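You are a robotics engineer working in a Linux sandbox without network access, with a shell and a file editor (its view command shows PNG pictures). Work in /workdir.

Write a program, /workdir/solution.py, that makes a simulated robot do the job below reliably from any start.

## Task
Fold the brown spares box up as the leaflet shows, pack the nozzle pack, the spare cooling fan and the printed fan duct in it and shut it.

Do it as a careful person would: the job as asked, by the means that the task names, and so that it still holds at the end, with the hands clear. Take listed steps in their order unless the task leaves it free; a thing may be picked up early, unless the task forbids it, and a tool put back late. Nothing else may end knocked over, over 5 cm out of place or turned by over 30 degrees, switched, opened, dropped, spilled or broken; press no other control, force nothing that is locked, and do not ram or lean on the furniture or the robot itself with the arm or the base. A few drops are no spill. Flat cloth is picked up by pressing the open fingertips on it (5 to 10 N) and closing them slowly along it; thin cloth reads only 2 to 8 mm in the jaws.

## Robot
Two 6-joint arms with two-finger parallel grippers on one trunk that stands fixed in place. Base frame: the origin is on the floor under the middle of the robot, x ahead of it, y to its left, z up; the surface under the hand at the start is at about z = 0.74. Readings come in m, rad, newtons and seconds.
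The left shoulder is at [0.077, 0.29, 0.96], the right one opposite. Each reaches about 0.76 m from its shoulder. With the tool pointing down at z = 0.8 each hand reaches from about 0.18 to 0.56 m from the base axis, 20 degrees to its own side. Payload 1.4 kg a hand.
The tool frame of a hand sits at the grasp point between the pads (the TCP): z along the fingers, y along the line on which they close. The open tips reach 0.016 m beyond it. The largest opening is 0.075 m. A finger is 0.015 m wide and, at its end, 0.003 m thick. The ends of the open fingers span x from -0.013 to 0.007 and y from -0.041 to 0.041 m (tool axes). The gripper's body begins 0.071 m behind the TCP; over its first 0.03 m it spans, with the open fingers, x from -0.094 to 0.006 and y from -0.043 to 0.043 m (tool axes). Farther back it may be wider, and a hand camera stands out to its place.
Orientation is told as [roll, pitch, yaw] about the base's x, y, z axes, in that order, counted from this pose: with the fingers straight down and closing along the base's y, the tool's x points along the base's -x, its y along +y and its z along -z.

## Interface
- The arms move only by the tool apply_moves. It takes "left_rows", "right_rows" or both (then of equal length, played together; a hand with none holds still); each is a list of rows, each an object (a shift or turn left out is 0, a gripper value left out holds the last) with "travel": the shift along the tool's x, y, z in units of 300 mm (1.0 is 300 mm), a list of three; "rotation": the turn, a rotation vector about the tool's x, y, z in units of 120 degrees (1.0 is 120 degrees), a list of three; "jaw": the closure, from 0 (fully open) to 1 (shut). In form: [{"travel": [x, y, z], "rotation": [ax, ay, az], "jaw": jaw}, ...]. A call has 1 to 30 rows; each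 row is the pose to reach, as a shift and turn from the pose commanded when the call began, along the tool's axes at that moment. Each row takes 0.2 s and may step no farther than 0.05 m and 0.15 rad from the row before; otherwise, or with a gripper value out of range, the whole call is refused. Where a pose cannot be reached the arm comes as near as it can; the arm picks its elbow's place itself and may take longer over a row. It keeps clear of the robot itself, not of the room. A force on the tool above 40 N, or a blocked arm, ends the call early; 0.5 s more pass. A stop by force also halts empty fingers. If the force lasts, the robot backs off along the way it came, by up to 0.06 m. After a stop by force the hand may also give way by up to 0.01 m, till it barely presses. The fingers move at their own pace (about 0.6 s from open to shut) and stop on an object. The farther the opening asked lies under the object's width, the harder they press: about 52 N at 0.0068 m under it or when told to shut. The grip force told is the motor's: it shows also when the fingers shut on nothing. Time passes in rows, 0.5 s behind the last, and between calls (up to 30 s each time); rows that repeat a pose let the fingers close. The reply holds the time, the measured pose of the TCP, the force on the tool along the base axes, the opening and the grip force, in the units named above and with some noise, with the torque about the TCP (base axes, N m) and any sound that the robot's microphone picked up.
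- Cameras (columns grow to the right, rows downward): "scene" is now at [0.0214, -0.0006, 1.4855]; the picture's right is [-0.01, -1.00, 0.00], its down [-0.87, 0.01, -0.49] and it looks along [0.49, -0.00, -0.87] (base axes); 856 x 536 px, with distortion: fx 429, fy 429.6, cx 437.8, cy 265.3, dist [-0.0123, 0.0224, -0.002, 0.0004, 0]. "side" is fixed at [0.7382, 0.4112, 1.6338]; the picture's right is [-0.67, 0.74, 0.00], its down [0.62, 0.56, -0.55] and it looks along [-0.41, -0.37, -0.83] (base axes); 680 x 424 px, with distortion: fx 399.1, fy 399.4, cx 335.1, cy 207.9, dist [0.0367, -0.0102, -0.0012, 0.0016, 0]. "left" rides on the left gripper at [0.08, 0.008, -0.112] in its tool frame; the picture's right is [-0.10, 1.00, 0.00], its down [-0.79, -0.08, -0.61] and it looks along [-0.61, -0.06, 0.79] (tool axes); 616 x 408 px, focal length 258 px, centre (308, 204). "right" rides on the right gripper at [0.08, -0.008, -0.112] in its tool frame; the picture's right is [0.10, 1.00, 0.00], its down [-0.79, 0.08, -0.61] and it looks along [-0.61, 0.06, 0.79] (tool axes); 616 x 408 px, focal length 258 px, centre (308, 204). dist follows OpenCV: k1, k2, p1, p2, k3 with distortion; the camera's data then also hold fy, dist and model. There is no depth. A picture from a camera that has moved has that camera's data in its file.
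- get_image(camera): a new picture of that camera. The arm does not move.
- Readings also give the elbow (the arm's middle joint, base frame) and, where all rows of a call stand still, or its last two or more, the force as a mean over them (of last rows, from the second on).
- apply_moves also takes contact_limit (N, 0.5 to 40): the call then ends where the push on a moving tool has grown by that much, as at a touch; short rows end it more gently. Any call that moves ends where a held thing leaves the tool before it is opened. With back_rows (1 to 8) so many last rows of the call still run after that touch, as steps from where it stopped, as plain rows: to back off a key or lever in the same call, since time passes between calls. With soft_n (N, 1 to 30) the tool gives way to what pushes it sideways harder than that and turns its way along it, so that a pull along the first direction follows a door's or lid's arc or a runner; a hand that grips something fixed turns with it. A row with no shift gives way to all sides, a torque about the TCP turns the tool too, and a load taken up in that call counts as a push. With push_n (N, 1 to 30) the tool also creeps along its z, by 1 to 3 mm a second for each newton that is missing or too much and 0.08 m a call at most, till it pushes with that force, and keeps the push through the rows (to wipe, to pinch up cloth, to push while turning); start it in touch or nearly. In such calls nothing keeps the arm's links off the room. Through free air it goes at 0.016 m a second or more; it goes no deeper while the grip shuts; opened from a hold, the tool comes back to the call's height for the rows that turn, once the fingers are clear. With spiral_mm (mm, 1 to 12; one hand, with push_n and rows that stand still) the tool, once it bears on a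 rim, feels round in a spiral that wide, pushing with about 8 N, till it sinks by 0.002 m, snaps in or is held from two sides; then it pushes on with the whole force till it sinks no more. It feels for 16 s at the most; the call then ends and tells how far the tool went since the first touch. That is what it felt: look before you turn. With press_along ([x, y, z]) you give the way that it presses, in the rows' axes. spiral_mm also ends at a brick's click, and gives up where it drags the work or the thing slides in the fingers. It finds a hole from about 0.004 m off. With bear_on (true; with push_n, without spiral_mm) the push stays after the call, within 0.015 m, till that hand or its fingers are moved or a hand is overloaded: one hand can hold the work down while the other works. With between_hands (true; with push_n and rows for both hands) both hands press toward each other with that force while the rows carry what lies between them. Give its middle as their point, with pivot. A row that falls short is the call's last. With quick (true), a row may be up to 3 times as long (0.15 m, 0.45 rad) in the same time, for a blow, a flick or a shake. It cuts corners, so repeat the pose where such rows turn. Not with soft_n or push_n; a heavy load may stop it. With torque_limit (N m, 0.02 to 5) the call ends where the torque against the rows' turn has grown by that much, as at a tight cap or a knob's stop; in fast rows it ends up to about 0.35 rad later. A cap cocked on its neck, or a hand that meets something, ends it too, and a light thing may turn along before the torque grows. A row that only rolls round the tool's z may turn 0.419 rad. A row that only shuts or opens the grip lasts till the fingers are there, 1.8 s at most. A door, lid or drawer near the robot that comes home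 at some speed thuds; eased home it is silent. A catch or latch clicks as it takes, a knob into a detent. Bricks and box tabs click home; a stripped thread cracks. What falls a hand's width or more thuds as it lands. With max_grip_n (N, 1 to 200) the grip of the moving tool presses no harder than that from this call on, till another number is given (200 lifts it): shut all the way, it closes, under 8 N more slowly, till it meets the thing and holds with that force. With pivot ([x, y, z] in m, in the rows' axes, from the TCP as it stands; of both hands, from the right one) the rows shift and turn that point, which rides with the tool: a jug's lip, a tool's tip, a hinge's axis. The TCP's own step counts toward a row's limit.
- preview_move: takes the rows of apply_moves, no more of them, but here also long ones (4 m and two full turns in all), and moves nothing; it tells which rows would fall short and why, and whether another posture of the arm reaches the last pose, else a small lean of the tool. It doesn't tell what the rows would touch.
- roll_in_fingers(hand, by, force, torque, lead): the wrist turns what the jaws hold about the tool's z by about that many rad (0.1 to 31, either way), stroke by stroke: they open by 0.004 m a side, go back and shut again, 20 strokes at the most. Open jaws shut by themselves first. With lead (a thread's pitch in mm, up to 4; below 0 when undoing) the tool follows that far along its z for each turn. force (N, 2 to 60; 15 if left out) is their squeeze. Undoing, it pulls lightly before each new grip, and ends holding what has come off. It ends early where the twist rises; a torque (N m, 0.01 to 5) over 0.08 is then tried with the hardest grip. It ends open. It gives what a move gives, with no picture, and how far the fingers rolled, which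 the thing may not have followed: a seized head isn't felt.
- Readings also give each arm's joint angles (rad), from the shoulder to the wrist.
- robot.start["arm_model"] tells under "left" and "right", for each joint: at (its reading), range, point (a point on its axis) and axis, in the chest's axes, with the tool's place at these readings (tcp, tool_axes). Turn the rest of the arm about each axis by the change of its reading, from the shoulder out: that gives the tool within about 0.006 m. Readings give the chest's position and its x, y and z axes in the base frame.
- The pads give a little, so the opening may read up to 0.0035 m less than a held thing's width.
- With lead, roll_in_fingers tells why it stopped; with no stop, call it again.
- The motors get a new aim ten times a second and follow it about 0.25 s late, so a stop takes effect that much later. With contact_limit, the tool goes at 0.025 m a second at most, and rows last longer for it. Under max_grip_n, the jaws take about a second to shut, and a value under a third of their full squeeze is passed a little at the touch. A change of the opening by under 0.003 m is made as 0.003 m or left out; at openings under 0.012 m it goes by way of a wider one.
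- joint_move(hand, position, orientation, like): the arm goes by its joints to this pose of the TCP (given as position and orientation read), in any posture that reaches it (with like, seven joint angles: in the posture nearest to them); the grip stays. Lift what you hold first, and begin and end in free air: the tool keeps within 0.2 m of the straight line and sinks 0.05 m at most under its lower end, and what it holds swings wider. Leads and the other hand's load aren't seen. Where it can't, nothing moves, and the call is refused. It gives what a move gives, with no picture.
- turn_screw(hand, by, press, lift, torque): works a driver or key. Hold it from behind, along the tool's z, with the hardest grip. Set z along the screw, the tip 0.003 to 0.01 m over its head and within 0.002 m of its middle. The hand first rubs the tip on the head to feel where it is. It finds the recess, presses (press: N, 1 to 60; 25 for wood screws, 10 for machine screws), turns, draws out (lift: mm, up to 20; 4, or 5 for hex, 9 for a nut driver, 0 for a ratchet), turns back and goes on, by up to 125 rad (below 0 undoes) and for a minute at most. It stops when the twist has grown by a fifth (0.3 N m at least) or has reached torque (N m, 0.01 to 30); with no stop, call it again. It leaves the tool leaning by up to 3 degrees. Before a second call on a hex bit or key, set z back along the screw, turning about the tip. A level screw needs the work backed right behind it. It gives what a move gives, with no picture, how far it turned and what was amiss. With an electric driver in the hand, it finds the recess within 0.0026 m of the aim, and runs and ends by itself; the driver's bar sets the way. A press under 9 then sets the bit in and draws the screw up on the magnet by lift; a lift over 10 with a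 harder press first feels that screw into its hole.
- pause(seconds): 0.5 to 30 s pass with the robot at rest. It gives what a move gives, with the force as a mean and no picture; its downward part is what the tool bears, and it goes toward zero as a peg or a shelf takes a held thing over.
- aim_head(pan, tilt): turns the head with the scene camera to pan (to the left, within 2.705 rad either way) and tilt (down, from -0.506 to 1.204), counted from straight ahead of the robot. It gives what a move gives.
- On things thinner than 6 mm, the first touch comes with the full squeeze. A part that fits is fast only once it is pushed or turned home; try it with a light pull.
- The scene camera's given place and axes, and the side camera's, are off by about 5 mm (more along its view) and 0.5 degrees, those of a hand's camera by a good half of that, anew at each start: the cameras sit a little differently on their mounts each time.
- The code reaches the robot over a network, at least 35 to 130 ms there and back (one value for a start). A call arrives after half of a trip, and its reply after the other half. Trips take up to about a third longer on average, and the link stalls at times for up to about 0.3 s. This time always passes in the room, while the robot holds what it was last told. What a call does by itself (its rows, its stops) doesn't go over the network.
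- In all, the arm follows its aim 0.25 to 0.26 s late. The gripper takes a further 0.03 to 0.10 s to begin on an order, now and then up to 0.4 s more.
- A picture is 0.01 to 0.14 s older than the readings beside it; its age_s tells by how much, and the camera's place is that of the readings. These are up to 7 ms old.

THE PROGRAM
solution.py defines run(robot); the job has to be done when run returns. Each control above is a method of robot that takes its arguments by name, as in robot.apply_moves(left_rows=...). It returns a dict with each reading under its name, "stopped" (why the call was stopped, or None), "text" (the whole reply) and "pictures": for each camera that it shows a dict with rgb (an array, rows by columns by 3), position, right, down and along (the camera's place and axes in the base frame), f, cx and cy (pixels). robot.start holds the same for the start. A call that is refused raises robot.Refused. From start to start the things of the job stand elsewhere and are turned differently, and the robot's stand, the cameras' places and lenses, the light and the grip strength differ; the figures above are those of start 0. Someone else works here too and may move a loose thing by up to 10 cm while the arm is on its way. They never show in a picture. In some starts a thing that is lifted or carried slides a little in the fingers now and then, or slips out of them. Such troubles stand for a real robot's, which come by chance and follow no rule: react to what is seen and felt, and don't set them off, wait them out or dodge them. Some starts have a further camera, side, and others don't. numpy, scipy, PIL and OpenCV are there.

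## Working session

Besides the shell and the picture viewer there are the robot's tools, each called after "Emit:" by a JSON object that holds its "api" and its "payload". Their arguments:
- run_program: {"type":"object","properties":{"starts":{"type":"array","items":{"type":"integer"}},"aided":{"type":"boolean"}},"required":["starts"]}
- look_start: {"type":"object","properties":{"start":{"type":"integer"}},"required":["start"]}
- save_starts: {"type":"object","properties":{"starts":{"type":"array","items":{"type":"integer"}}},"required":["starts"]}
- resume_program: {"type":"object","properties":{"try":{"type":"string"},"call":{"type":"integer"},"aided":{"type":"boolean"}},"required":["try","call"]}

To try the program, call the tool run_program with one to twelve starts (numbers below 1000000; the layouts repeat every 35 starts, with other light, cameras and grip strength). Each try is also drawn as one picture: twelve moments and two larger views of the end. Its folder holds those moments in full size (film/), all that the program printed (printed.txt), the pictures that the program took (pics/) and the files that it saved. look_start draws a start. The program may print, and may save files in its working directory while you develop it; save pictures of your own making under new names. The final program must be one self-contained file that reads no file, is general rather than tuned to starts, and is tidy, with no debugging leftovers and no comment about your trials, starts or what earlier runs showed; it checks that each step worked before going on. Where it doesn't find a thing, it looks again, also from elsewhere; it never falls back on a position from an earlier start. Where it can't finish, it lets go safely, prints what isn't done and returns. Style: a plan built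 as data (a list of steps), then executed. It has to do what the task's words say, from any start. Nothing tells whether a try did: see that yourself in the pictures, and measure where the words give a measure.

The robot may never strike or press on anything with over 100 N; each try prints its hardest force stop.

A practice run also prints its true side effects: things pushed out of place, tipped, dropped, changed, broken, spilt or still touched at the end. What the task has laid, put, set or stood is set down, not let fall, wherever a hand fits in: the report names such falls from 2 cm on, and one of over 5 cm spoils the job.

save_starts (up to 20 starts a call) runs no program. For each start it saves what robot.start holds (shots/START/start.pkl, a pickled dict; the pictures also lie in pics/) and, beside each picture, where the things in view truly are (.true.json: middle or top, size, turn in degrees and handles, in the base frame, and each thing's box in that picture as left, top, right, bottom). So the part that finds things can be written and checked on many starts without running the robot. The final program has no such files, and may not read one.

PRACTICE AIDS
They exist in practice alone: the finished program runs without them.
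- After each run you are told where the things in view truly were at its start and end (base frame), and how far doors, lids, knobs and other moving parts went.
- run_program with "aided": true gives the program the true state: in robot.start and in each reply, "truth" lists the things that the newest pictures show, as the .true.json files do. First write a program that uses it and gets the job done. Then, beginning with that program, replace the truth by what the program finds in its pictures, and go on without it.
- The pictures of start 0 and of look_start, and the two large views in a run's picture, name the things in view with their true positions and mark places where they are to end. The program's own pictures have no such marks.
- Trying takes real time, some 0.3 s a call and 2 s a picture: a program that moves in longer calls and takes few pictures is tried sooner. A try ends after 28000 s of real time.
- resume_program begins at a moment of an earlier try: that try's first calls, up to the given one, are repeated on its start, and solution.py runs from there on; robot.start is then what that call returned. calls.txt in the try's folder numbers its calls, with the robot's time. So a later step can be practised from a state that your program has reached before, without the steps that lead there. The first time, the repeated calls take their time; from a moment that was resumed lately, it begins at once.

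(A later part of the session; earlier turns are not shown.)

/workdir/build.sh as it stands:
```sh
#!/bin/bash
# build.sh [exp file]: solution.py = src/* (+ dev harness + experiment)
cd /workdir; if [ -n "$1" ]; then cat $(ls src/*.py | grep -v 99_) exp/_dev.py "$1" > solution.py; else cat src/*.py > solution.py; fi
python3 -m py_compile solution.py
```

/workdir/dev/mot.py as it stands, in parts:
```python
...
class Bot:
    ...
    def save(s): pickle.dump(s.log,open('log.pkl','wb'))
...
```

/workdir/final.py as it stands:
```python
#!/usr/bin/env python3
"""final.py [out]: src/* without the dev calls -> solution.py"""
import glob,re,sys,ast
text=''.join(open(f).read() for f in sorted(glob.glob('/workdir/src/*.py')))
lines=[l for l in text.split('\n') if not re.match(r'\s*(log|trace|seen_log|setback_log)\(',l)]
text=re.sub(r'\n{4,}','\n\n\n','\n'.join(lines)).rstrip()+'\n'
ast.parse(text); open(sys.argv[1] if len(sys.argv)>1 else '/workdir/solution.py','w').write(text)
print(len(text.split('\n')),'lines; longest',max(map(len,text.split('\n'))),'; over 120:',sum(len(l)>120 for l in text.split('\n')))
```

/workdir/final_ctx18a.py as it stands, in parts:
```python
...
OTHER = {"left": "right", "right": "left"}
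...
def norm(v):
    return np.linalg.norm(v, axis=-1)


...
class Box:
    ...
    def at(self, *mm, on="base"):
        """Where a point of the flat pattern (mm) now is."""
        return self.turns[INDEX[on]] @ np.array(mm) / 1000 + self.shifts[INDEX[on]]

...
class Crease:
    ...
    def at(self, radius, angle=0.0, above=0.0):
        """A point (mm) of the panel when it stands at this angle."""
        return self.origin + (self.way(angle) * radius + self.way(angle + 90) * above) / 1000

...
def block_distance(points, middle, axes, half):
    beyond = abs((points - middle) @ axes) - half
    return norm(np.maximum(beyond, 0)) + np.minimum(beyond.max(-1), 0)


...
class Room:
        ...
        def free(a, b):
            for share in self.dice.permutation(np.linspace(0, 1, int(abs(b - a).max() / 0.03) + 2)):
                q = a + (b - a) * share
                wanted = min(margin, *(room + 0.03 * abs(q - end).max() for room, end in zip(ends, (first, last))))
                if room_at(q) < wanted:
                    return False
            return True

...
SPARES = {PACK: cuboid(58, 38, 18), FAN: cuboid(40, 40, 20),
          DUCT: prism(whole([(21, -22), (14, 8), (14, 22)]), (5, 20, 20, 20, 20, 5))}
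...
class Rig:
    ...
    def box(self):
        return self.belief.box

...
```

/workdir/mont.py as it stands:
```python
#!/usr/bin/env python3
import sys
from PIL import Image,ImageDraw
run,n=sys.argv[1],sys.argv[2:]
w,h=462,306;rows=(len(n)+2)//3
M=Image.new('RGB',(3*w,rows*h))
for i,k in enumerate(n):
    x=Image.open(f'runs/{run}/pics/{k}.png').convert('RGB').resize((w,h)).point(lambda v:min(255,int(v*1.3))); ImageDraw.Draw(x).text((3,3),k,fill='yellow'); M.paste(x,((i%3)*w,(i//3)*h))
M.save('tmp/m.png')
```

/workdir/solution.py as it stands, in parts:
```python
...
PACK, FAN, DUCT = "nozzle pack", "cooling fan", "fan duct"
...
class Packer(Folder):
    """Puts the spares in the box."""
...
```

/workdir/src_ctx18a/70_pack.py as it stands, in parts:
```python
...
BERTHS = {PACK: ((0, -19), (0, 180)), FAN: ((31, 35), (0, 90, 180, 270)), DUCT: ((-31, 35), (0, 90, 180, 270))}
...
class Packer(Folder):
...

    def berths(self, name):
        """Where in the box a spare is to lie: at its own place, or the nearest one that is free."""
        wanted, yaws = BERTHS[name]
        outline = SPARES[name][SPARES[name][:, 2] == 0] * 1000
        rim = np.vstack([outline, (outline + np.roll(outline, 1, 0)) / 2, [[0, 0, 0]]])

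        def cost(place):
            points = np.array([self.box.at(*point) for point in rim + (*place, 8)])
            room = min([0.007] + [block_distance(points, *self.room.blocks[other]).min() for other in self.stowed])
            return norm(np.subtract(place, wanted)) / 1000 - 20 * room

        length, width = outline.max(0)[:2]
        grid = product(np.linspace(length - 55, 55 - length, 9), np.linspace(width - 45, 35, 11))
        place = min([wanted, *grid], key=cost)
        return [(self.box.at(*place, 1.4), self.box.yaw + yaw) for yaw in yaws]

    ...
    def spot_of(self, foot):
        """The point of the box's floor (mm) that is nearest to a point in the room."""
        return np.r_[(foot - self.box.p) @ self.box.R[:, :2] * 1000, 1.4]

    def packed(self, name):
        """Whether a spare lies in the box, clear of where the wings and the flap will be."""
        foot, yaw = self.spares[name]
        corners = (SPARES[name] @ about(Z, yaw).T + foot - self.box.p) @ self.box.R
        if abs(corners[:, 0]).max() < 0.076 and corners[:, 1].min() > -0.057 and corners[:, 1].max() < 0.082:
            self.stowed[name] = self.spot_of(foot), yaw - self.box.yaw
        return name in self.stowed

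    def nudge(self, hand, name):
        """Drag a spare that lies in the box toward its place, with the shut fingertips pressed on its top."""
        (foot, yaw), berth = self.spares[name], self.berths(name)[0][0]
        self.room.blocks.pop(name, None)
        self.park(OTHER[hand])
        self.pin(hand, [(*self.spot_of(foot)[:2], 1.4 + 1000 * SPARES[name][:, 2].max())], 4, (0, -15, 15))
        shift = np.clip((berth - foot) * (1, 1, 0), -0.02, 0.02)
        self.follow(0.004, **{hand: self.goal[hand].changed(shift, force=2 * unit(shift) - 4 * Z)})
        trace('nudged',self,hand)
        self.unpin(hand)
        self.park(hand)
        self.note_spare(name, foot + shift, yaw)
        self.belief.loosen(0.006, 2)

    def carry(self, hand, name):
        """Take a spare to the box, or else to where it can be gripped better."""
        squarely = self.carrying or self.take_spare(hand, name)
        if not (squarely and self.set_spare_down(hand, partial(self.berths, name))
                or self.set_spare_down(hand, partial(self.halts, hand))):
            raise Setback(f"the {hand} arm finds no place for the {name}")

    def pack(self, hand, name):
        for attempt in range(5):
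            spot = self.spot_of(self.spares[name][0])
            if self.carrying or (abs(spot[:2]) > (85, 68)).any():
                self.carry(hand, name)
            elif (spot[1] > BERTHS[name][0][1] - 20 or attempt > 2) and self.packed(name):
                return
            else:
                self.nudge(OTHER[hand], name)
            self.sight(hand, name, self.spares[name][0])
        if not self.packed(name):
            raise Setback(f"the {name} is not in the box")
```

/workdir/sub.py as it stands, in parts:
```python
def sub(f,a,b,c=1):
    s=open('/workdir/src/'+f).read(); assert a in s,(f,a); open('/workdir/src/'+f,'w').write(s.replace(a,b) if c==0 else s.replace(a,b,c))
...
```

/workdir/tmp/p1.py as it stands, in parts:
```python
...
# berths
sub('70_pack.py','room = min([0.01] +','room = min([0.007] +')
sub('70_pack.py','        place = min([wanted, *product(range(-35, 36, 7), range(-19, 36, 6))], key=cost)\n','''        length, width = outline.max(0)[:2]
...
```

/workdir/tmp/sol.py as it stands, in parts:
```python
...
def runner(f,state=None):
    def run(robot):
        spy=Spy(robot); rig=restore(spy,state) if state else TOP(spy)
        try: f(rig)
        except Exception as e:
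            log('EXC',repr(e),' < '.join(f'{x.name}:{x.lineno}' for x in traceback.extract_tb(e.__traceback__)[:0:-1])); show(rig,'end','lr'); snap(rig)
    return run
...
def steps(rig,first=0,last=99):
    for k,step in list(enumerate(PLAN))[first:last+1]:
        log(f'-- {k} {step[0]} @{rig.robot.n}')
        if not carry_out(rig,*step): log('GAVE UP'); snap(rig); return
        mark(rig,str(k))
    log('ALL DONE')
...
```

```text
truly, parts that move: brown spares box left front ear turns from 90 (shut) to 0 (open) degrees: -0 at the start, -27.9 to 154.6 on the way, 89.6 at the end; brown spares box left side turns from 90 (shut) to 0 (open) degrees: -0 at the start, -0 to 146.7 on the way, 89.8 at the end; brown spares box left back ear turns from 90 (shut) to 0 (open) degrees: 0 at the start, -27.9 to 155 on the way, 89.5 at the end; brown spares box front wall turns from 90 (shut) to 0 (open) degrees: -0 at the start, -4.7 to 90.6 on the way, 89.4 at the end; brown spares box wall top turns from 90 (shut) to 0 (open) degrees: -0 at the start, -0.5 to 91.4 on the way, 89.5 at the end; brown spares box inner wall turns from 90 (shut) to 0 (open) degrees: 0 at the start, 0 to 154.7 on the way, 89.6 at the end; brown spares box left lid wing turns from 90 (shut) to 0 (open) degrees: 0 at the start, 0 to 166.2 on the way, 98.9 at the end; brown spares box back wall turns from 90 (shut) to 0 (open) degrees: -0 at the start, -1.6 to 90.6 on the way, 87.7 at the end
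The box is folded, packed and shut.

start 287: the program ran to its end; ended at 1537 s after 509 calls; force stops 0; side effects: none; picture: runs/118_start287/film.png
truly, at the start (base frame, m): brown spares box middle [0.405, 0.113, 0.741], turned -5.0 degrees; nozzle pack middle [0.621, -0.165, 0.758], turned -86.0 degrees; brown spares box inside top [0.406, 0.114, 0.743], turned -5.0 degrees; spare cooling fan middle [0.451, -0.176, 0.759], turned -86.0 degrees; printed fan duct middle [0.536, -0.171, 0.759], turned -86.0 degrees; brown spares box left front ear middle [0.287, 0.027, 0.741], turned to -0.0 degrees (shut 90.0, open 0.0); brown spares box left side middle [0.295, 0.121, 0.741], turned to -0.0 degrees (shut 90.0, open 0.0); brown spares box inner wall middle [0.394, -0.036, 0.741], turned to 0.0 degrees (shut 90.0, open 0.0); spares order board middle [0.531, -0.171, 0.744], turned -86.0 degrees; brown spares box wall top middle [0.396, -0.009, 0.741], turned to -0.0 degrees (shut 90.0, open 0.0); brown spares box front wall middle [0.398, 0.019, 0.741], turned to -0.0 degrees (shut 90.0, open 0.0); brown spares box left back ear middle [0.302, 0.214, 0.741], turned to 0.0 degrees (shut 90.0, open 0.0); brown spares box back wall middle [0.413, 0.206, 0.741], turned to -0.0 degrees (shut 90.0, open 0.0); brown spares box right front ear middle [0.509, 0.009, 0.741], turned to -0.0 degrees (shut 90.0, open 0.0); brown spares box left lid wing middle [0.32, 0.305, 0.741], turned to 0.0 degrees (shut 90.0, open 0.0); brown spares box right side middle [0.516, 0.104, 0.741], turned to -0.0 degrees (shut 90.0, open 0.0)
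truly, at the end (base frame, m): brown spares box middle [0.398, 0.14, 0.741], turned 4.0 degrees; nozzle pack middle [0.399, 0.108, 0.752], turned 2.0 degrees; brown spares box inside top [0.398, 0.141, 0.743], turned 4.0 degrees; spare cooling fan middle [0.427, 0.163, 0.753], turned 5.0 degrees; printed fan duct middle [0.364, 0.177, 0.753], turned -85.0 degrees; brown spares box back wall middle [0.393, 0.21, 0.766], turned to 87.6 degrees (shut 90.0, open 0.0); brown spares box left back ear middle [0.334, 0.201, 0.766], turned to 89.4 degrees (shut 90.0, open 0.0); brown spares box right back ear middle [0.452, 0.21, 0.766], turned to 89.4 degrees (shut 90.0, open 0.0); brown spares box lid middle [0.398, 0.147, 0.788], turned to 94.9 degrees (shut 90.0, open 0.0); brown spares box left lid wing middle [0.319, 0.139, 0.769], turned to 100.2 degrees (shut 90.0, open 0.0); brown spares box left side middle [0.312, 0.133, 0.766], turned to 89.8 degrees (shut 90.0, open 0.0); yellow towel middle [0.675, 0.639, 0.765], its own corners [[0.705, 0.739, 0.748], [0.605, 0.658, 0.741], [0.649, 0.518, 0.743], [0.724, 0.686, 0.755]], 20% lying open; brown spares box right lid wing middle [0.476, 0.15, 0.77], turned to 101.0 degrees (shut 90.0, open 0.0)
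truly, parts that move: brown spares box left front ear turns from 90 (shut) to 0 (open) degrees: -0 at the start, -13.8 to 154.6 on the way, 89.6 at the end; brown spares box left side turns from 90 (shut) to 0 (open) degrees: -0 at the start, -0 to 142.9 on the way, 89.8 at the end; brown spares box inner wall turns from 90 (shut) to 0 (open) degrees: 0 at the start, 0 to 154.8 on the way, 91.5 at the end; brown spares box wall top turns from 90 (shut) to 0 (open) degrees: -0 at the start, -1.3 to 90.1 on the way, 87.7 at the end; brown spares box front wall turns from 90 (shut) to 0 (open) degrees: -0 at the start, -0.9 to 90.8 on the way, 89.4 at the end; brown spares box left back ear turns from 90 (shut) to 0 (open) degrees: 0 at the start, -13.8 to 154.4 on the way, 89.4 at the end; brown spares box back wall turns from 90 (shut) to 0 (open) degrees: -0 at the start, -1.9 to 90.6 on the way, 87.6 at the end; brown spares box right front ear turns from 90 (shut) to 0 (open) degrees: -0 at the start, -23 to 154.1 on the way, 89.6 at the end
The box is folded, packed and shut.

start 288: the program ran to its end; ended at 1408 s after 500 calls; force stops 0; side effects: none; picture: runs/118_start288/film.png
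truly, at the start (base frame, m): brown spares box middle [0.391, 0.208, 0.741], turned 19.0 degrees; nozzle pack middle [0.55, -0.091, 0.758], turned -50.0 degrees; brown spares box inside top [0.39, 0.21, 0.743], turned 19.0 degrees; spare cooling fan middle [0.42, -0.2, 0.759], turned -50.0 degrees; printed fan duct middle [0.485, -0.146, 0.759], turned -50.0 degrees; brown spares box left side middle [0.286, 0.173, 0.741], turned to -0.0 degrees (shut 90.0, open 0.0); brown spares box left front ear middle [0.316, 0.083, 0.741], turned to -0.0 degrees (shut 90.0, open 0.0); brown spares box left back ear middle [0.256, 0.262, 0.741], turned to 0.0 degrees (shut 90.0, open 0.0); brown spares box front wall middle [0.421, 0.12, 0.741], turned to -0.0 degrees (shut 90.0, open 0.0); brown spares box back wall middle [0.361, 0.297, 0.741], turned to -0.0 degrees (shut 90.0, open 0.0); brown spares box wall top middle [0.43, 0.093, 0.741], turned to -0.0 degrees (shut 90.0, open 0.0); brown spares box inner wall middle [0.438, 0.067, 0.741], turned to 0.0 degrees (shut 90.0, open 0.0); brown spares box left lid wing middle [0.237, 0.352, 0.741], turned to 0.0 degrees (shut 90.0, open 0.0); brown spares box lid middle [0.333, 0.381, 0.741], turned to -0.0 degrees (shut 90.0, open 0.0); brown spares box right side middle [0.496, 0.244, 0.741], turned to -0.0 degrees (shut 90.0, open 0.0); brown spares box right front ear middle [0.526, 0.154, 0.741], turned to -0.0 degrees (shut 90.0, open 0.0)
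truly, at the end (base frame, m): brown spares box middle [0.404, 0.141, 0.741], turned 0.0 degrees; nozzle pack middle [0.404, 0.108, 0.752], turned -1.0 degrees; brown spares box inside top [0.404, 0.142, 0.743], turned 0.0 degrees; spare cooling fan middle [0.435, 0.182, 0.753], turned -2.0 degrees; printed fan duct middle [0.374, 0.18, 0.753], turned 88.0 degrees; brown spares box left back ear middle [0.345, 0.207, 0.766], turned to 89.5 degrees (shut 90.0, open 0.0); brown spares box back wall middle [0.404, 0.211, 0.766], turned to 87.7 degrees (shut 90.0, open 0.0); brown spares box right back ear middle [0.463, 0.207, 0.766], turned to 89.4 degrees (shut 90.0, open 0.0); brown spares box lid middle [0.404, 0.148, 0.787], turned to 95.3 degrees (shut 90.0, open 0.0); brown spares box left lid wing middle [0.325, 0.146, 0.769], turned to 99.5 degrees (shut 90.0, open 0.0); brown spares box left side middle [0.318, 0.14, 0.766], turned to 89.8 degrees (shut 90.0, open 0.0); box leaflet middle [0.66, 0.28, 0.873], turned -91.0 degrees; brown spares box right lid wing middle [0.483, 0.146, 0.769], turned to 99.7 degrees (shut 90.0, open 0.0); yellow towel middle [0.625, 0.739, 0.765], its own corners [[0.655, 0.839, 0.748], [0.555, 0.758, 0.741], [0.599, 0.618, 0.743], [0.674, 0.786, 0.755]], 20% lying open
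truly, parts that move: brown spares box left side turns from 90 (shut) to 0 (open) degrees: -0 at the start, -0 to 142.4 on the way, 89.8 at the end; brown spares box left front ear turns from 90 (shut) to 0 (open) degrees: -0 at the start, -17.9 to 154.1 on the way, 89.6 at the end; brown spares box left back ear turns from 90 (shut) to 0 (open) degrees: 0 at the start, -17.8 to 154.5 on the way, 89.5 at the end; brown spares box front wall turns from 90 (shut) to 0 (open) degrees: -0 at the start, -0.2 to 91.4 on the way, 89.4 at the end; brown spares box back wall turns from 90 (shut) to 0 (open) degrees: -0 at the start, -1.7 to 90.6 on the way, 87.7 at the end; brown spares box wall top turns from 90 (shut) to 0 (open) degrees: -0 at the start, -0.2 to 91.4 on the way, 89.5 at the end; brown spares box inner wall turns from 90 (shut) to 0 (open) degrees: 0 at the start, 0 to 154.6 on the way, 89.7 at the end; brown spares box left lid wing turns from 90 (shut) to 0 (open) degrees: 0 at the start, 0 to 166.9 on the way, 99.5 at the end
The box is folded, packed and shut.

start 289: the program ran to its end; ended at 1680 s after 554 calls; force stops 0; side effects: none; picture: runs/118_start289/film.png
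truly, at the start (base frame, m): brown spares box middle [0.515, 0.249, 0.741], turned 9.0 degrees; nozzle pack middle [0.429, -0.127, 0.758], turned 121.0 degrees; brown spares box inside top [0.514, 0.251, 0.743], turned 9.0 degrees; spare cooling fan middle [0.575, -0.039, 0.759], turned 121.0 degrees; printed fan duct middle [0.502, -0.083, 0.759], turned 121.0 degrees; brown spares box left side middle [0.405, 0.232, 0.741], turned to -0.0 degrees (shut 90.0, open 0.0); brown spares box left front ear middle [0.42, 0.138, 0.741], turned to -0.0 degrees (shut 90.0, open 0.0); brown spares box left back ear middle [0.391, 0.324, 0.741], turned to 0.0 degrees (shut 90.0, open 0.0); brown spares box front wall middle [0.529, 0.156, 0.741], turned to -0.0 degrees (shut 90.0, open 0.0); brown spares box back wall middle [0.5, 0.342, 0.741], turned to -0.0 degrees (shut 90.0, open 0.0); brown spares box left lid wing middle [0.387, 0.416, 0.741], turned to 0.0 degrees (shut 90.0, open 0.0); brown spares box wall top middle [0.534, 0.129, 0.741], turned to -0.0 degrees (shut 90.0, open 0.0); brown spares box inner wall middle [0.538, 0.102, 0.741], turned to 0.0 degrees (shut 90.0, open 0.0); brown spares box lid middle [0.486, 0.429, 0.741], turned to -0.0 degrees (shut 90.0, open 0.0); brown spares box right side middle [0.625, 0.266, 0.741], turned to -0.0 degrees (shut 90.0, open 0.0); brown spares box right front ear middle [0.639, 0.173, 0.741], turned to -0.0 degrees (shut 90.0, open 0.0)
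truly, at the end (base frame, m): brown spares box middle [0.412, 0.151, 0.741], turned 1.0 degrees; nozzle pack middle [0.413, 0.122, 0.752], turned -178.0 degrees; brown spares box inside top [0.412, 0.152, 0.743], turned 1.0 degrees; spare cooling fan middle [0.444, 0.169, 0.753], turned 179.0 degrees; brown spares box left back ear middle [0.351, 0.215, 0.766], turned to 89.5 degrees (shut 90.0, open 0.0); brown spares box back wall middle [0.41, 0.221, 0.766], turned to 87.7 degrees (shut 90.0, open 0.0); brown spares box right back ear middle [0.469, 0.218, 0.766], turned to 89.5 degrees (shut 90.0, open 0.0); brown spares box lid middle [0.412, 0.158, 0.787], turned to 95.3 degrees (shut 90.0, open 0.0); brown spares box left lid wing middle [0.332, 0.154, 0.769], turned to 97.2 degrees (shut 90.0, open 0.0); brown spares box left side middle [0.325, 0.149, 0.766], turned to 89.7 degrees (shut 90.0, open 0.0); brown spares box right lid wing middle [0.491, 0.157, 0.769], turned to 99.6 degrees (shut 90.0, open 0.0)
truly, parts that move: brown spares box left side turns from 90 (shut) to 0 (open) degrees: -0 at the start, -0 to 144.8 on the way, 89.7 at the end; brown spares box left front ear turns from 90 (shut) to 0 (open) degrees: -0 at the start, -19.3 to 154.8 on the way, 89.6 at the end; brown spares box left back ear turns from 90 (shut) to 0 (open) degrees: 0 at the start, -19.6 to 154.2 on the way, 89.5 at the end; brown spares box front wall turns from 90 (shut) to 0 (open) degrees: -0 at the start, -3.7 to 90.7 on the way, 89.4 at the end; brown spares box back wall turns from 90 (shut) to 0 (open) degrees: -0 at the start, -1.6 to 90.6 on the way, 87.7 at the end; brown spares box left lid wing turns from 90 (shut) to 0 (open) degrees: 0 at the start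, 0 to 164.1 on the way, 97.2 at the end; brown spares box wall top turns from 90 (shut) to 0 (open) degrees: -0 at the start, -0.6 to 89.6 on the way, 87.6 at the end; brown spares box inner wall turns from 90 (shut) to 0 (open) degrees: 0 at the start, 0 to 154.7 on the way, 91.6 at the end
The box is folded, packed and shut.

start 290: the program ran to its end; ended at 2118 s after 693 calls; force stops 1, the hardest at 40 N; side effects: none; picture: runs/118_start290/film.png
truly, at the start (base frame, m): brown spares box middle [0.447, 0.241, 0.741], turned 3.0 degrees; nozzle pack middle [0.376, -0.058, 0.758], turned 1.0 degrees; brown spares box inside top [0.447, 0.242, 0.743], turned 3.0 degrees; spare cooling fan middle [0.381, -0.228, 0.759], turned 1.0 degrees; printed fan duct middle [0.378, -0.143, 0.759], turned 1.0 degrees; spares order board middle [0.379, -0.148, 0.744], turned 1.0 degrees; brown spares box left front ear middle [0.342, 0.139, 0.741], turned to -0.0 degrees (shut 90.0, open 0.0); brown spares box left side middle [0.336, 0.234, 0.741], turned to -0.0 degrees (shut 90.0, open 0.0); brown spares box wall top middle [0.454, 0.119, 0.741], turned to -0.0 degrees (shut 90.0, open 0.0); brown spares box front wall middle [0.452, 0.147, 0.741], turned to -0.0 degrees (shut 90.0, open 0.0); brown spares box inner wall middle [0.456, 0.092, 0.741], turned to 0.0 degrees (shut 90.0, open 0.0); brown spares box left back ear middle [0.33, 0.327, 0.741], turned to 0.0 degrees (shut 90.0, open 0.0); brown spares box right front ear middle [0.563, 0.153, 0.741], turned to -0.0 degrees (shut 90.0, open 0.0); brown spares box back wall middle [0.441, 0.334, 0.741], turned to -0.0 degrees (shut 90.0, open 0.0); brown spares box right side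 middle [0.558, 0.247, 0.741], turned to -0.0 degrees (shut 90.0, open 0.0); brown spares box left lid wing middle [0.335, 0.42, 0.741], turned to 0.0 degrees (shut 90.0, open 0.0)
truly, at the end (base frame, m): brown spares box middle [0.401, 0.145, 0.741], turned 0.0 degrees; nozzle pack middle [0.4, 0.143, 0.752], turned -2.0 degrees; brown spares box inside top [0.401, 0.147, 0.743], turned 0.0 degrees; spare cooling fan middle [0.459, -0.403, 0.75], turned -14.0 degrees; printed fan duct middle [0.379, -0.143, 0.759], turned 1.0 degrees; brown spares box lid flap middle [0.4, 0.282, 0.912], turned to 62.8 degrees (shut 90.0, open 0.0); brown spares box left lid wing middle [0.321, 0.255, 0.847], turned to 98.5 degrees (shut 90.0, open 0.0); brown spares box lid middle [0.4, 0.271, 0.837], turned to 20.2 degrees (shut 90.0, open 0.0); brown spares box right lid wing middle [0.479, 0.256, 0.847], turned to 98.9 degrees (shut 90.0, open 0.0); brown spares box back wall middle [0.4, 0.231, 0.76], turned to 47.8 degrees (shut 90.0, open 0.0); brown spares box left back ear middle [0.341, 0.209, 0.766], turned to 91.4 degrees (shut 90.0, open 0.0); brown spares box right back ear middle [0.459, 0.211, 0.766], turned to 90.8 degrees (shut 90.0, open 0.0); brown spares box left side middle [0.314, 0.144, 0.766], turned to 89.2 degrees (shut 90.0, open 0.0); spares order board middle [0.379, -0.147, 0.744], turned 1.0 degrees; box leaflet middle [0.696, 0.319, 0.873], turned -88.0 degrees
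truly, parts that move: brown spares box left front ear turns from 90 (shut) to 0 (open) degrees: -0 at the start, -16.2 to 154.6 on the way, 89.6 at the end; brown spares box left side turns from 90 (shut) to 0 (open) degrees: -0 at the start, -0 to 141.9 on the way, 89.2 at the end; brown spares box wall top turns from 90 (shut) to 0 (open) degrees: -0 at the start, -0.1 to 90.1 on the way, 88.5 at the end; brown spares box front wall turns from 90 (shut) to 0 (open) degrees: -0 at the start, -0.2 to 90.7 on the way, 89.4 at the end; brown spares box inner wall turns from 90 (shut) to 0 (open) degrees: 0 at the start, 0 to 154.8 on the way, 90.6 at the end; brown spares box left back ear turns from 90 (shut) to 0 (open) degrees: 0 at the start, -16.2 to 154.3 on the way, 91.4 at the end; brown spares box right front ear turns from 90 (shut) to 0 (open) degrees: -0 at the start, -53.3 to 154.3 on the way, 89.6 at the end; brown spares box back wall turns from 90 (shut) to 0 (open) degrees: -0 at the start, -1.1 to 90.6 on the way, 47.8 at the end
pack the cooling fan: stopped in row 10 (right hand): the held thing left the tool; the commanded pose is now the measured one
pack the cooling fan: the cooling fan is not in the box
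pack the cooling fan: stopped in row 10 (right hand): the held thing left the tool; the commanded pose is now the measured one
pack the cooling fan: stopped in row 15 (right hand): the held thing left the tool; the commanded pose is now the measured one
pack the cooling fan: the fingers have missed the cooling fan
pack the cooling fan: the cooling fan is not in the box
Not done: pack the cooling fan; pack the fan duct; shut the lid

start 291: the program ran to its end; ended at 1363 s after 468 calls; force stops 0; side effects: none; picture: runs/118_start291/film.png
truly, at the start (base frame, m): brown spares box middle [0.388, 0.117, 0.741], turned 13.0 degrees; nozzle pack middle [0.534, -0.338, 0.758], turned -171.0 degrees; brown spares box inside top [0.387, 0.119, 0.743], turned 13.0 degrees; spare cooling fan middle [0.508, -0.17, 0.759], turned -171.0 degrees; printed fan duct middle [0.521, -0.254, 0.759], turned -171.0 degrees; brown spares box left side middle [0.28, 0.092, 0.741], turned to -0.0 degrees (shut 90.0, open 0.0); brown spares box left front ear middle [0.302, -0.001, 0.741], turned to -0.0 degrees (shut 90.0, open 0.0); brown spares box front wall middle [0.409, 0.026, 0.741], turned to -0.0 degrees (shut 90.0, open 0.0); brown spares box left back ear middle [0.258, 0.183, 0.741], turned to 0.0 degrees (shut 90.0, open 0.0); brown spares box back wall middle [0.366, 0.209, 0.741], turned to -0.0 degrees (shut 90.0, open 0.0); brown spares box wall top middle [0.416, -0.001, 0.741], turned to -0.0 degrees (shut 90.0, open 0.0); brown spares box inner wall middle [0.422, -0.028, 0.741], turned to 0.0 degrees (shut 90.0, open 0.0); brown spares box right side middle [0.496, 0.143, 0.741], turned to -0.0 degrees (shut 90.0, open 0.0); brown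 spares box left lid wing middle [0.247, 0.274, 0.741], turned to 0.0 degrees (shut 90.0, open 0.0); brown spares box right front ear middle [0.518, 0.051, 0.741], turned to -0.0 degrees (shut 90.0, open 0.0); brown spares box lid middle [0.346, 0.295, 0.741], turned to -0.0 degrees (shut 90.0, open 0.0)
truly, at the end (base frame, m): brown spares box middle [0.403, 0.141, 0.741], turned 3.0 degrees; nozzle pack middle [0.405, 0.114, 0.752], turned 2.0 degrees; brown spares box inside top [0.403, 0.143, 0.743], turned 3.0 degrees; spare cooling fan middle [0.436, 0.173, 0.753], turned -88.0 degrees; printed fan duct middle [0.372, 0.169, 0.753], turned -177.0 degrees; brown spares box left back ear middle [0.342, 0.204, 0.766], turned to 89.4 degrees (shut 90.0, open 0.0); brown spares box back wall middle [0.4, 0.211, 0.766], turned to 87.7 degrees (shut 90.0, open 0.0); brown spares box right back ear middle [0.459, 0.209, 0.766], turned to 89.5 degrees (shut 90.0, open 0.0); yellow towel middle [0.625, 0.639, 0.765], its own corners [[0.655, 0.739, 0.748], [0.555, 0.658, 0.741], [0.599, 0.518, 0.743], [0.674, 0.686, 0.755]], 20% lying open; spares order board middle [0.52, -0.249, 0.744], turned -171.0 degrees; brown spares box lid middle [0.403, 0.148, 0.787], turned to 95.3 degrees (shut 90.0, open 0.0); brown spares box left lid wing middle [0.325, 0.142, 0.769], turned to 100.8 degrees (shut 90.0, open 0.0); brown spares box left side middle [0.317, 0.137, 0.766], turned to 89.8 degrees (shut 90.0, open 0.0); brown spares box right lid wing middle [0.482, 0.149, 0.769], turned to 100.3 degrees (shut 90.0, open 0.0)
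truly, parts that move: brown spares box left side turns from 90 (shut) to 0 (open) degrees: -0 at the start, -0 to 146.8 on the way, 89.8 at the end; brown spares box left front ear turns from 90 (shut) to 0 (open) degrees: -0 at the start, -24.3 to 154.3 on the way, 89.6 at the end; brown spares box front wall turns from 90 (shut) to 0 (open) degrees: -0 at the start, -0.2 to 91.3 on the way, 89.4 at the end; brown spares box left back ear turns from 90 (shut) to 0 (open) degrees: 0 at the start, -24.7 to 154.5 on the way, 89.4 at the end; brown spares box back wall turns from 90 (shut) to 0 (open) degrees: -0 at the start, -0.7 to 90.6 on the way, 87.7 at the end; brown spares box wall top turns from 90 (shut) to 0 (open) degrees: -0 at the start, -0.2 to 91.7 on the way, 89.9 at the end; brown spares box inner wall turns from 90 (shut) to 0 (open) degrees: 0 at the start, 0 to 154.6 on the way, 89.3 at the end; brown spares box right side turns from 90 (shut) to 0 (open) degrees: -0 at the start, -0 to 154 on the way, 90.1 at the end
The box is folded, packed and shut.

start 292: the program ran to its end; ended at 1524 s after 517 calls; force stops 0; side effects: none; picture: runs/118_start292/film.png
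truly, at the start (base frame, m): brown spares box middle [0.452, 0.287, 0.741], turned 16.0 degrees; nozzle pack middle [0.468, -0.05, 0.758], turned 56.0 degrees; brown spares box inside top [0.451, 0.289, 0.743], turned 16.0 degrees; spare cooling fan middle [0.609, -0.146, 0.759], turned 56.0 degrees; printed fan duct middle [0.539, -0.098, 0.759], turned 56.0 degrees; brown spares box left side middle [0.345, 0.257, 0.741], turned to -0.0 degrees (shut 90.0, open 0.0); brown spares box left back ear middle [0.32, 0.347, 0.741], turned to 0.0 degrees (shut 90.0, open 0.0); brown spares box left front ear middle [0.371, 0.166, 0.741], turned to -0.0 degrees (shut 90.0, open 0.0); brown spares box back wall middle [0.426, 0.378, 0.741], turned to -0.0 degrees (shut 90.0, open 0.0); brown spares box front wall middle [0.478, 0.197, 0.741], turned to -0.0 degrees (shut 90.0, open 0.0); brown spares box left lid wing middle [0.304, 0.438, 0.741], turned to 0.0 degrees (shut 90.0, open 0.0); brown spares box wall top middle [0.485, 0.17, 0.741], turned to -0.0 degrees (shut 90.0, open 0.0); brown spares box inner wall middle [0.493, 0.144, 0.741], turned to -0.0 degrees (shut 90.0, open 0.0); brown spares box lid middle [0.402, 0.463, 0.741], turned to 0.0 degrees (shut 90.0, open 0.0); brown spares box right side middle [0.559, 0.318, 0.741], turned to -0.0 degrees (shut 90.0, open 0.0); brown spares box right back ear middle [0.533, 0.408, 0.741], turned to 0.0 degrees (shut 90.0, open 0.0)
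truly, at the end (base frame, m): brown spares box middle [0.395, 0.147, 0.741], turned 0.0 degrees; nozzle pack middle [0.394, 0.124, 0.752], turned 175.0 degrees; brown spares box inside top [0.395, 0.148, 0.743], turned 0.0 degrees; spare cooling fan middle [0.424, 0.162, 0.753], turned 176.0 degrees; printed fan duct middle [0.366, 0.183, 0.753], turned 179.0 degrees; brown spares box left back ear middle [0.336, 0.212, 0.766], turned to 89.5 degrees (shut 90.0, open 0.0); brown spares box back wall middle [0.395, 0.217, 0.766], turned to 87.6 degrees (shut 90.0, open 0.0); brown spares box right back ear middle [0.454, 0.213, 0.766], turned to 89.4 degrees (shut 90.0, open 0.0); brown spares box lid middle [0.395, 0.154, 0.787], turned to 95.3 degrees (shut 90.0, open 0.0); brown spares box left lid wing middle [0.316, 0.151, 0.769], turned to 99.3 degrees (shut 90.0, open 0.0); brown spares box left side middle [0.309, 0.146, 0.766], turned to 89.8 degrees (shut 90.0, open 0.0); brown spares box right lid wing middle [0.474, 0.152, 0.769], turned to 99.0 degrees (shut 90.0, open 0.0); brown spares box right side middle [0.482, 0.147, 0.766], turned to 89.8 degrees (shut 90.0, open 0.0)
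truly, parts that move: brown spares box left side turns from 90 (shut) to 0 (open) degrees: -0 at the start, -0 to 150 on the way, 89.8 at the end; brown spares box left back ear turns from 90 (shut) to 0 (open) degrees: 0 at the start, -34.7 to 154.7 on the way, 89.5 at the end; brown spares box left front ear turns from 90 (shut) to 0 (open) degrees: -0 at the start, -34.2 to 148.4 on the way, 89.6 at the end; brown spares box back wall turns from 90 (shut) to 0 (open) degrees: -0 at the start, -1.5 to 90.6 on the way, 87.6 at the end; brown spares box front wall turns from 90 (shut) to 0 (open) degrees: -0 at the start, -1.8 to 91.1 on the way, 89.4 at the end; brown spares box left lid wing turns from 90 (shut) to 0 (open) degrees: 0 at the start, 0 to 167.1 on the way, 99.3 at the end; brown spares box wall top turns from 90 (shut) to 0 (open) degrees: -0 at the start, -0.2 to 91.1 on the way, 89.2 at the end; brown spares box inner wall turns from 90 (shut) to 0 (open) degrees: -0 at the start, -0 to 154.6 on the way, 89.9 at the end
The box is folded, packed and shut.
```

```bash
cd /workdir; for s in 281 290; do ls runs/118_start$s/pics | grep png | sed 's/.png//' | awk -F_ '$1>440' | head -62 | tr '\n' ' '; echo; echo; done; cat src/47_find.py | head -60; cat dev/dry.py
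```

```text
444_left 446_left 452_left 454_left 460_left 463_left 469_left 471_left 478_left 481_right 483_right 486_left 495_left 497_right 499_right 517_left 520_right 525_right 531_right 533_right 535_right 537_right 545_right 547_right 556_right 558_right 566_right 568_right 577_right 579_right 587_right 594_scene 596_left 597_left 599_scene 600_scene 601_scene 603_right 611_right 613_right 621_right 623_right 632_right 634_right 642_right 644_right 653_right 660_scene 662_left 663_left 665_scene 666_scene 667_scene 669_right 677_right 679_right 687_right 689_right 698_right 700_right 708_right 710_right 

448_left 450_right 452_right 470_left 473_right 479_right 484_right 486_right 494_right 496_right 505_right 507_right 515_right 517_right 531_scene 533_left 534_left 536_scene 537_scene 538_scene 540_right 548_right 550_right 558_right 561_right 569_right 571_right 579_right 581_right 590_right 597_scene 599_left 600_left 602_scene 603_scene 604_scene 606_right 618_scene 620_left 621_left 623_scene 624_scene 625_scene 627_right 635_right 637_right 645_right 647_right 656_right 658_right 670_scene 672_left 673_left 675_scene 676_scene 677_scene 679_right 688_scene 690_left 691_left 693_scene 694_scene 

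# ---------------------------------------------------------------- finding things

def prism(outline, heights):
    """Corners (m) of an upright solid on this outline (mm)."""
    foot = np.c_[outline, np.zeros(len(outline))]
    return np.vstack([foot, foot + np.outer(np.broadcast_to(heights, len(foot)), Z)]) / 1000


def cuboid(length, width, height):
    return prism(whole([(length / 2, -width / 2), (length / 2, width / 2)]), height)


BOARD = cuboid(120, 290, 9)
PACK, FAN, DUCT = "nozzle pack", "cooling fan", "fan duct"
SPARES = {PACK: cuboid(58, 38, 18), FAN: cuboid(40, 40, 20),
          DUCT: prism(whole([(21, -22), (14, 8), (14, 22)]), (5, 20, 20, 20, 20, 5))}
ALIKE = {PACK: 180, FAN: 90, DUCT: 360}       # degrees of turn after which a spare looks the same


def block_round(solid, foot, yaw):
    return foot + Z * solid[:, 2].max() / 2, about(Z, yaw), np.ptp(solid, axis=0) / 2


class TopView:
    """A picture laid flat on a level plane, round a middle point."""

    def __init__(self, camera, middle, reach, pitch, hidden):
        self.eye, self.middle, self.pitch = camera.p, np.array(middle, float), pitch
        xs, ys = (np.arange(-r, r, pitch) for r in np.broadcast_to(reach, 2))
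        self.points = middle + np.stack(np.broadcast_arrays(xs[:, None], ys, 0.0), -1)
        self.rgb = camera.colours(camera.project(self.points))
        covered = [hidden(camera.p, rows.reshape(-1, 3)) for rows in np.array_split(self.points, 8)]
        self.seen = camera.sees(self.points) & ~np.concatenate(covered).reshape(self.rgb.shape[:2])
        self.warmth, self.light = warmth(self.rgb), self.rgb.sum(-1)

    def brush(self, radius):
        return cv2.getStructuringElement(cv2.MORPH_ELLIPSE, (2 * int(radius / self.pitch) + 1,) * 2)

    def shows_card(self):
        return (self.warmth > 0.13) & (self.warmth < 0.45)

    def shows_mat(self):
        red, green, blue = np.moveaxis(self.rgb, -1, 0)
        return self.seen & (green > 1.25 * red + 4) & (green > 1.05 * blue)

    def filled(self, mask):
        """The mask with each of its patches filled out to its convex hull."""
        mask = cv2.morphologyEx(mask.astype(np.uint8), cv2.MORPH_CLOSE, self.brush(0.005))
        for outline in cv2.findContours(mask, cv2.RETR_EXTERNAL, cv2.CHAIN_APPROX_SIMPLE)[0]:
            if len(outline) > 2 and np.ptp(outline, axis=0).max() * self.pitch < 0.1:
                cv2.fillConvexPoly(mask, cv2.convexHull(outline), 1)
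        return mask > 0

    def around(self, mask, radius):
        return cv2.dilate(mask.astype(np.uint8), self.brush(radius)) > 0

    def shows(self, spare):
        """Where the colours of a spare are: the duct is orange, the fan black, the pack blue round a white label."""
        red, green, blue = np.moveaxis(self.rgb, -1, 0)
        usual = np.percentile(self.light[self.seen], 60) if self.seen.any() else 0
"""dry run: kinematics only. usage: from dry import *; rig=dry('028:R') or dry(start=5)"""
import sys,pickle,json,glob,shutil,os,time
shutil.copy('/workdir/solution.py','/workdir/tmp/sol.py'); sys.path.insert(0,'/workdir/tmp')
import sol
from sol import *
def _play(self,paths,**k):
    for h,p in paths.items():
        a=self.arms[h]; a.rows(self.paced(h,p)); a.adrift=False; a.q=a.wanted.copy(); a.aim=a.q.copy(); a.gap=max(p[-1][1],0.03 if getattr(self,'carrying',None) else 0.002); a.told=a.chain(a.q)[:2]
Rig.play=_play; Rig.look=lambda s,n,g=(lambda:None,),suspects=(),share=0:g[0](); Rig.wait=lambda s,t:None
sol.cheat=lambda *a:None; sol.log=lambda *a:print(*a); sol.trace=lambda *a:None; sol.snap=lambda *a:None; sol.mark=lambda *a:None; sol.show=lambda *a:None
def truth(s):
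    T={}
    for f in glob.glob(f'/workdir/shots/{s}/pics/*.true.json'):
        d=json.load(open(f))
        for t in (d if isinstance(d,list) else d.get('things',d)):
            n=TRUTH.get(t['name'].replace('brown spares box','').strip())
            if n: T[n]=t
    return T
def dry(state=None,start=0):
    class R: pass
    R.start=pickle.load(open(f'/workdir/shots/{start}/start.pkl','rb')); R.truth=truth(start); R.fresh={}; R.n=0; R.t=0
    if state: return restore(R,state)
    rig=TOP(R); t=R.truth['box']; rig.belief.place(*t['centre'][:2],t['yaw']); return rig
```

```bash
cd /workdir && ./mont.py 118_start281 525_right 531_right 537_right && cp tmp/m.png tmp/m1.png && ./mont.py 118_start290 479_right 484_right 496_right && cp tmp/m.png tmp/m2.png && python3 -c "
from PIL import Image
import numpy as np
Image.fromarray(np.vstack([np.array(Image.open(f'tmp/m{i}.png')) for i in (1,2)])).save('tmp/m.png')"
```

```text
(no output)
```

View /workdir/tmp/m.png

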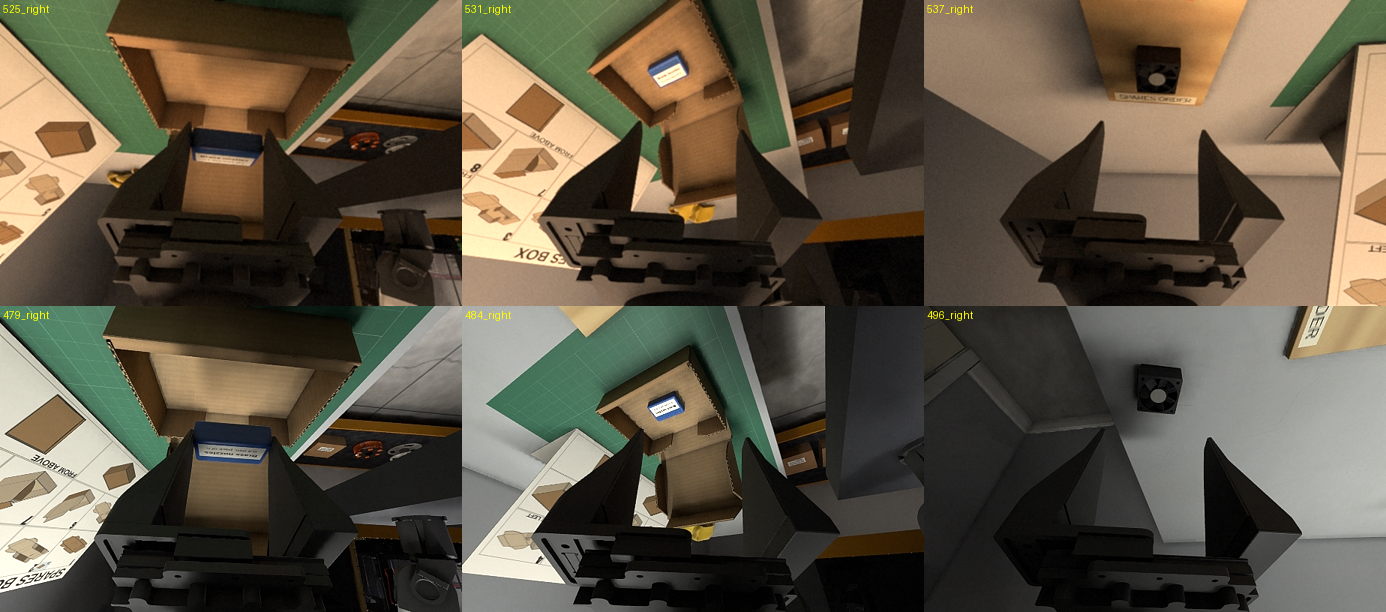

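```bash
cd /workdir && cat > tmp/p.py <<'E'
from sub import *
sub('70_pack.py','''    def berths(self, name):
        """Where in the box a spare is to lie: at its own place, or the nearest one that is free."""
        wanted, yaws = BERTHS[name]
        outline = SPARES[name][SPARES[name][:, 2] == 0] * 1000
        rim = np.vstack([outline, (outline + np.roll(outline, 1, 0)) / 2, [[0, 0, 0]]])

        def cost(place):
            points = np.array([self.box.at(*point) for point in rim + (*place, 8)])
            room = min([0.007] + [block_distance(points, *self.room.blocks[other]).min() for other in self.stowed])
            return norm(np.subtract(place, wanted)) / 1000 - 20 * room

        length, width = outline.max(0)[:2]
''','''    def room_for(self, name, place, other):
        """How far a spare would be from the other one if it lay at this place in the box (mm)."""
        outline = SPARES[name][SPARES[name][:, 2] == 0] * 1000
        rim = np.vstack([outline, (outline + np.roll(outline, 1, 0)) / 2, [[0, 0, 0]]])
        points = np.array([self.box.at(*point) for point in rim + (*place, 8)])
        return block_distance(points, *self.room.blocks[other]).min()

    def berths(self, name):
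        """Where in the box a spare is to lie: at its own place, or the nearest one that is free."""
        wanted, yaws = BERTHS[name]

        def cost(place):
            room = min([0.007] + [self.room_for(name, place, other) for other in self.stowed])
            return norm(np.subtract(place, wanted)) / 1000 - 20 * room

        length, width = SPARES[name].max(0)[:2] * 1000
''')
sub('70_pack.py','''    def nudge(self, hand, name):''','''    def in_the_way(self, name):
        """Whether a spare in the box lies where the hand or a later spare needs the room."""
        later = [other for other in BERTHS if other != name and other not in self.stowed]
        return (self.spot_of(self.spares[name][0])[1] < BERTHS[name][0][1] - 20
                or any(self.room_for(other, BERTHS[other][0], name) < 0.003 for other in later))

    def nudge(self, hand, name):''')
sub('70_pack.py','''        for attempt in range(5):
            spot = self.spot_of(self.spares[name][0])
            if self.carrying or (abs(spot[:2]) > (85, 68)).any():
                self.carry(hand, name)
            elif (spot[1] > BERTHS[name][0][1] - 20 or attempt > 2) and self.packed(name):
                return
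            else:
                self.nudge(OTHER[hand], name)
''','''        nudges = 0
        for _ in range(7):
            if self.carrying or (abs(self.spot_of(self.spares[name][0])[:2]) > (85, 68)).any():
                self.carry(hand, name)
            elif (nudges > 2 or not self.in_the_way(name)) and self.packed(name):
                return
            else:
                self.nudge(OTHER[hand], name)
                nudges += 1
''')
E
PYTHONPATH=. python3 tmp/p.py; grep -n "def \|pkl" exp/_dev.py; sed -n '/^def steps/,$p' exp/_dev.py; sed -n '/^def restore/,/^def [a-z]*(/p' exp/_dev.py | head -20; for d in runs/10[0-9]_* runs/11[0-4]_*; do grep -H -i "mark.*clear the way" $d/printed.txt 2>/dev/null | tail -n +2 | cut -c1-110; done | tail -30
```

```text
6:def log(*a):
9:def fm(v,k=1,d=0): return ','.join(f'{x*k:.{d}f}' for x in np.ravel(v))
11:    def __init__(s,robot):
13:    def note(s,r):
21:    def __getattr__(s,name):
22:        def call(**k):
28:def plain(rig):
32:def mark(rig,name):
33:    pickle.dump(plain(rig),open(f'mark_{name}.pkl','wb')); log(f'== mark {name} call {rig.robot.n} t={rig.robot.t:.0f}')
34:def restore(robot,path):
36:    run,name=path.split(':'); d=pickle.load(open((glob.glob(f'/workdir/runs/{run}')+glob.glob(f'/workdir/runs/{run}_*'))[0]+f'/mark_{name}.pkl','rb'))
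44:def show(rig,tag='',hands=''):
53:def beliefs(rig):
55:def cheat(rig,spread=2):
57:def overlay(rig,name,edges,ok):
61:def peek(rig,name):
66:def snap(rig,name='scene'): rig.robot.get_image(camera=name)
67:def runner(f,state=None):
68:    def run(robot):
74:def dev_start(rig):
79:def park(rig,h):
82:def calibrate(rig,h,views):
88:def remark(rig):
92:def trace(tag,rig,hands=''):
94:def seen_log(rig,name,before,e,ok):
101:def peek(rig,name): return rig.look(name)
103:def _w(rig,t):
111:def setback_log(rig,e):
115:def steps(rig,first=0,last=99):
def steps(rig,first=0,last=99):
    for k,step in list(enumerate(PLAN))[first:last+1]:
        log(f'-- {k} {step[0]} @{rig.robot.n}')
        if not carry_out(rig,*step): log('GAVE UP'); snap(rig); return
        mark(rig,str(k))
    log('ALL DONE')
def restore(robot,path):
    import glob
    run,name=path.split(':'); d=pickle.load(open((glob.glob(f'/workdir/runs/{run}')+glob.glob(f'/workdir/runs/{run}_*'))[0]+f'/mark_{name}.pkl','rb'))
    rig=TOP.__new__(TOP); rig.robot=robot; robot.n=d['n']; robot.truth={**d['truth'],**robot.truth}; rig.arms={}; rig.goal={}
    for h in HANDS:
        a=Arm.__new__(Arm); a.adrift=False; vars(a).update(d['arms'][h]); rig.arms[h]=a
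        rig.goal[h]=Pose(**{k:v for k,v in d['goal'][h].items() if k!='point'})
    B=rig.belief=Belief(rig.arms); B.box=Box(*d['box']); B.scene=d['scene']; B.P=d['P']; B.seen_at=d['seen']; B.locked=d.get('locked',[])
    rig.room=Room(rig.arms); rig.room.blocks=d['blocks']; rig.heard=''; rig.table_edge=0.2; rig.glance=None; rig.spares={}; rig.tried=[]; rig.stowed={}; rig.lane=None; rig.carrying=None; vars(rig).update(d['extra'])
    return rig
def show(rig,tag='',hands=''):
```

```bash
cd /workdir && for d in runs/09[0-9]_* runs/10[0-9]_* runs/11[0-4]_*; do l=$(grep -m1 -- "-- 2[0-9] pack" $d/printed.txt $d/log.txt 2>/dev/null | head -1 | sed 's/.*-- //'); [ -n "$l" ] && echo "$(basename $d) $l | $(ls $d | grep -c mark_)"; done | tail -24; sed -n 1,8p exp/_dev.py; sed -n 67,73p exp/_dev.py; cat lg.sh
```

```text
097_start123 25 pack the cooling fan @395 | 29
097_start124 25 pack the cooling fan @451 | 29
097_start126 25 pack the cooling fan @383 | 29
097_start127 25 pack the cooling fan @378 | 29
097_start129 25 pack the cooling fan @421 | 29
097_start130 25 pack the cooling fan @381 | 29
097_start131 25 pack the cooling fan @389 | 29
097_start132 25 pack the cooling fan @427 | 29
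097_start133 25 pack the cooling fan @432 | 29
099_start134 25 pack the cooling fan @395 | 29
099_start135 25 pack the cooling fan @390 | 29
099_start136 25 pack the cooling fan @388 | 29
099_start137 25 pack the cooling fan @401 | 29
099_start138 25 pack the cooling fan @381 | 29
099_start139 25 pack the cooling fan @396 | 29
099_start140 25 pack the cooling fan @382 | 29
099_start141 25 pack the cooling fan @396 | 29
099_start142 25 pack the cooling fan @418 | 29
099_start143 25 pack the cooling fan @427 | 29
099_start144 25 pack the cooling fan @407 | 29
102_start122 25 pack the cooling fan @408 | 18
105_start205 25 pack the cooling fan @431 | 29
105_start206 25 pack the cooling fan @400 | 29
105_start209 25 pack the cooling fan @427 | 29


# ================================================================ DEV HARNESS
import os, pickle, time, traceback
TRUTH={'left side':'sideL','right side':'sideR','left front ear':'fearL','right front ear':'fearR','left back ear':'bearL','right back ear':'bearR','front wall':'front','wall top':'top','inner wall':'inner','back wall':'back','lid':'lid','left lid wing':'wingL','right lid wing':'wingR','lid flap':'flap','':'box','nozzle pack':'pack','spare cooling fan':'fan','printed fan duct':'duct'}
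def log(*a):
    with open('log.txt','a') as f: print(*a,file=f)
SHOWN={}
def runner(f,state=None):
    def run(robot):
        spy=Spy(robot); rig=restore(spy,state) if state else TOP(spy)
        try: f(rig)
        except Exception as e:
            log('EXC',repr(e),' < '.join(f'{x.name}:{x.lineno}' for x in traceback.extract_tb(e.__traceback__)[:0:-1])); show(rig,'end','lr'); snap(rig)
    return run
#!/bin/bash
# lg.sh RUNGLOB from to [width]
d=$(ls -d /workdir/runs/$1* | head -1)
sed -n "${2:-1},${3:-999}p" $d/log.txt | grep -v -E "^  spare|^  room| bite " | sed -E 's/ dR [-0-9,]+//g; s/ t0//; s/np.float64//g; s/  +/ /g' | cut -c1-${4:-140}
```

```bash
cd /workdir && cat > exp/e18.py <<'E'
_berths=Packer.berths
def _astray(self,name):
    if name==PACK and self.carrying:
        return [(self.box.at(0,14,1.4),self.box.yaw+yaw) for yaw in (0,180)]
    return _berths(self,name)
Packer.berths=_astray
run=runner(lambda rig:steps(rig))
E
./build.sh exp/e18.py
```

```text
(no output)
```

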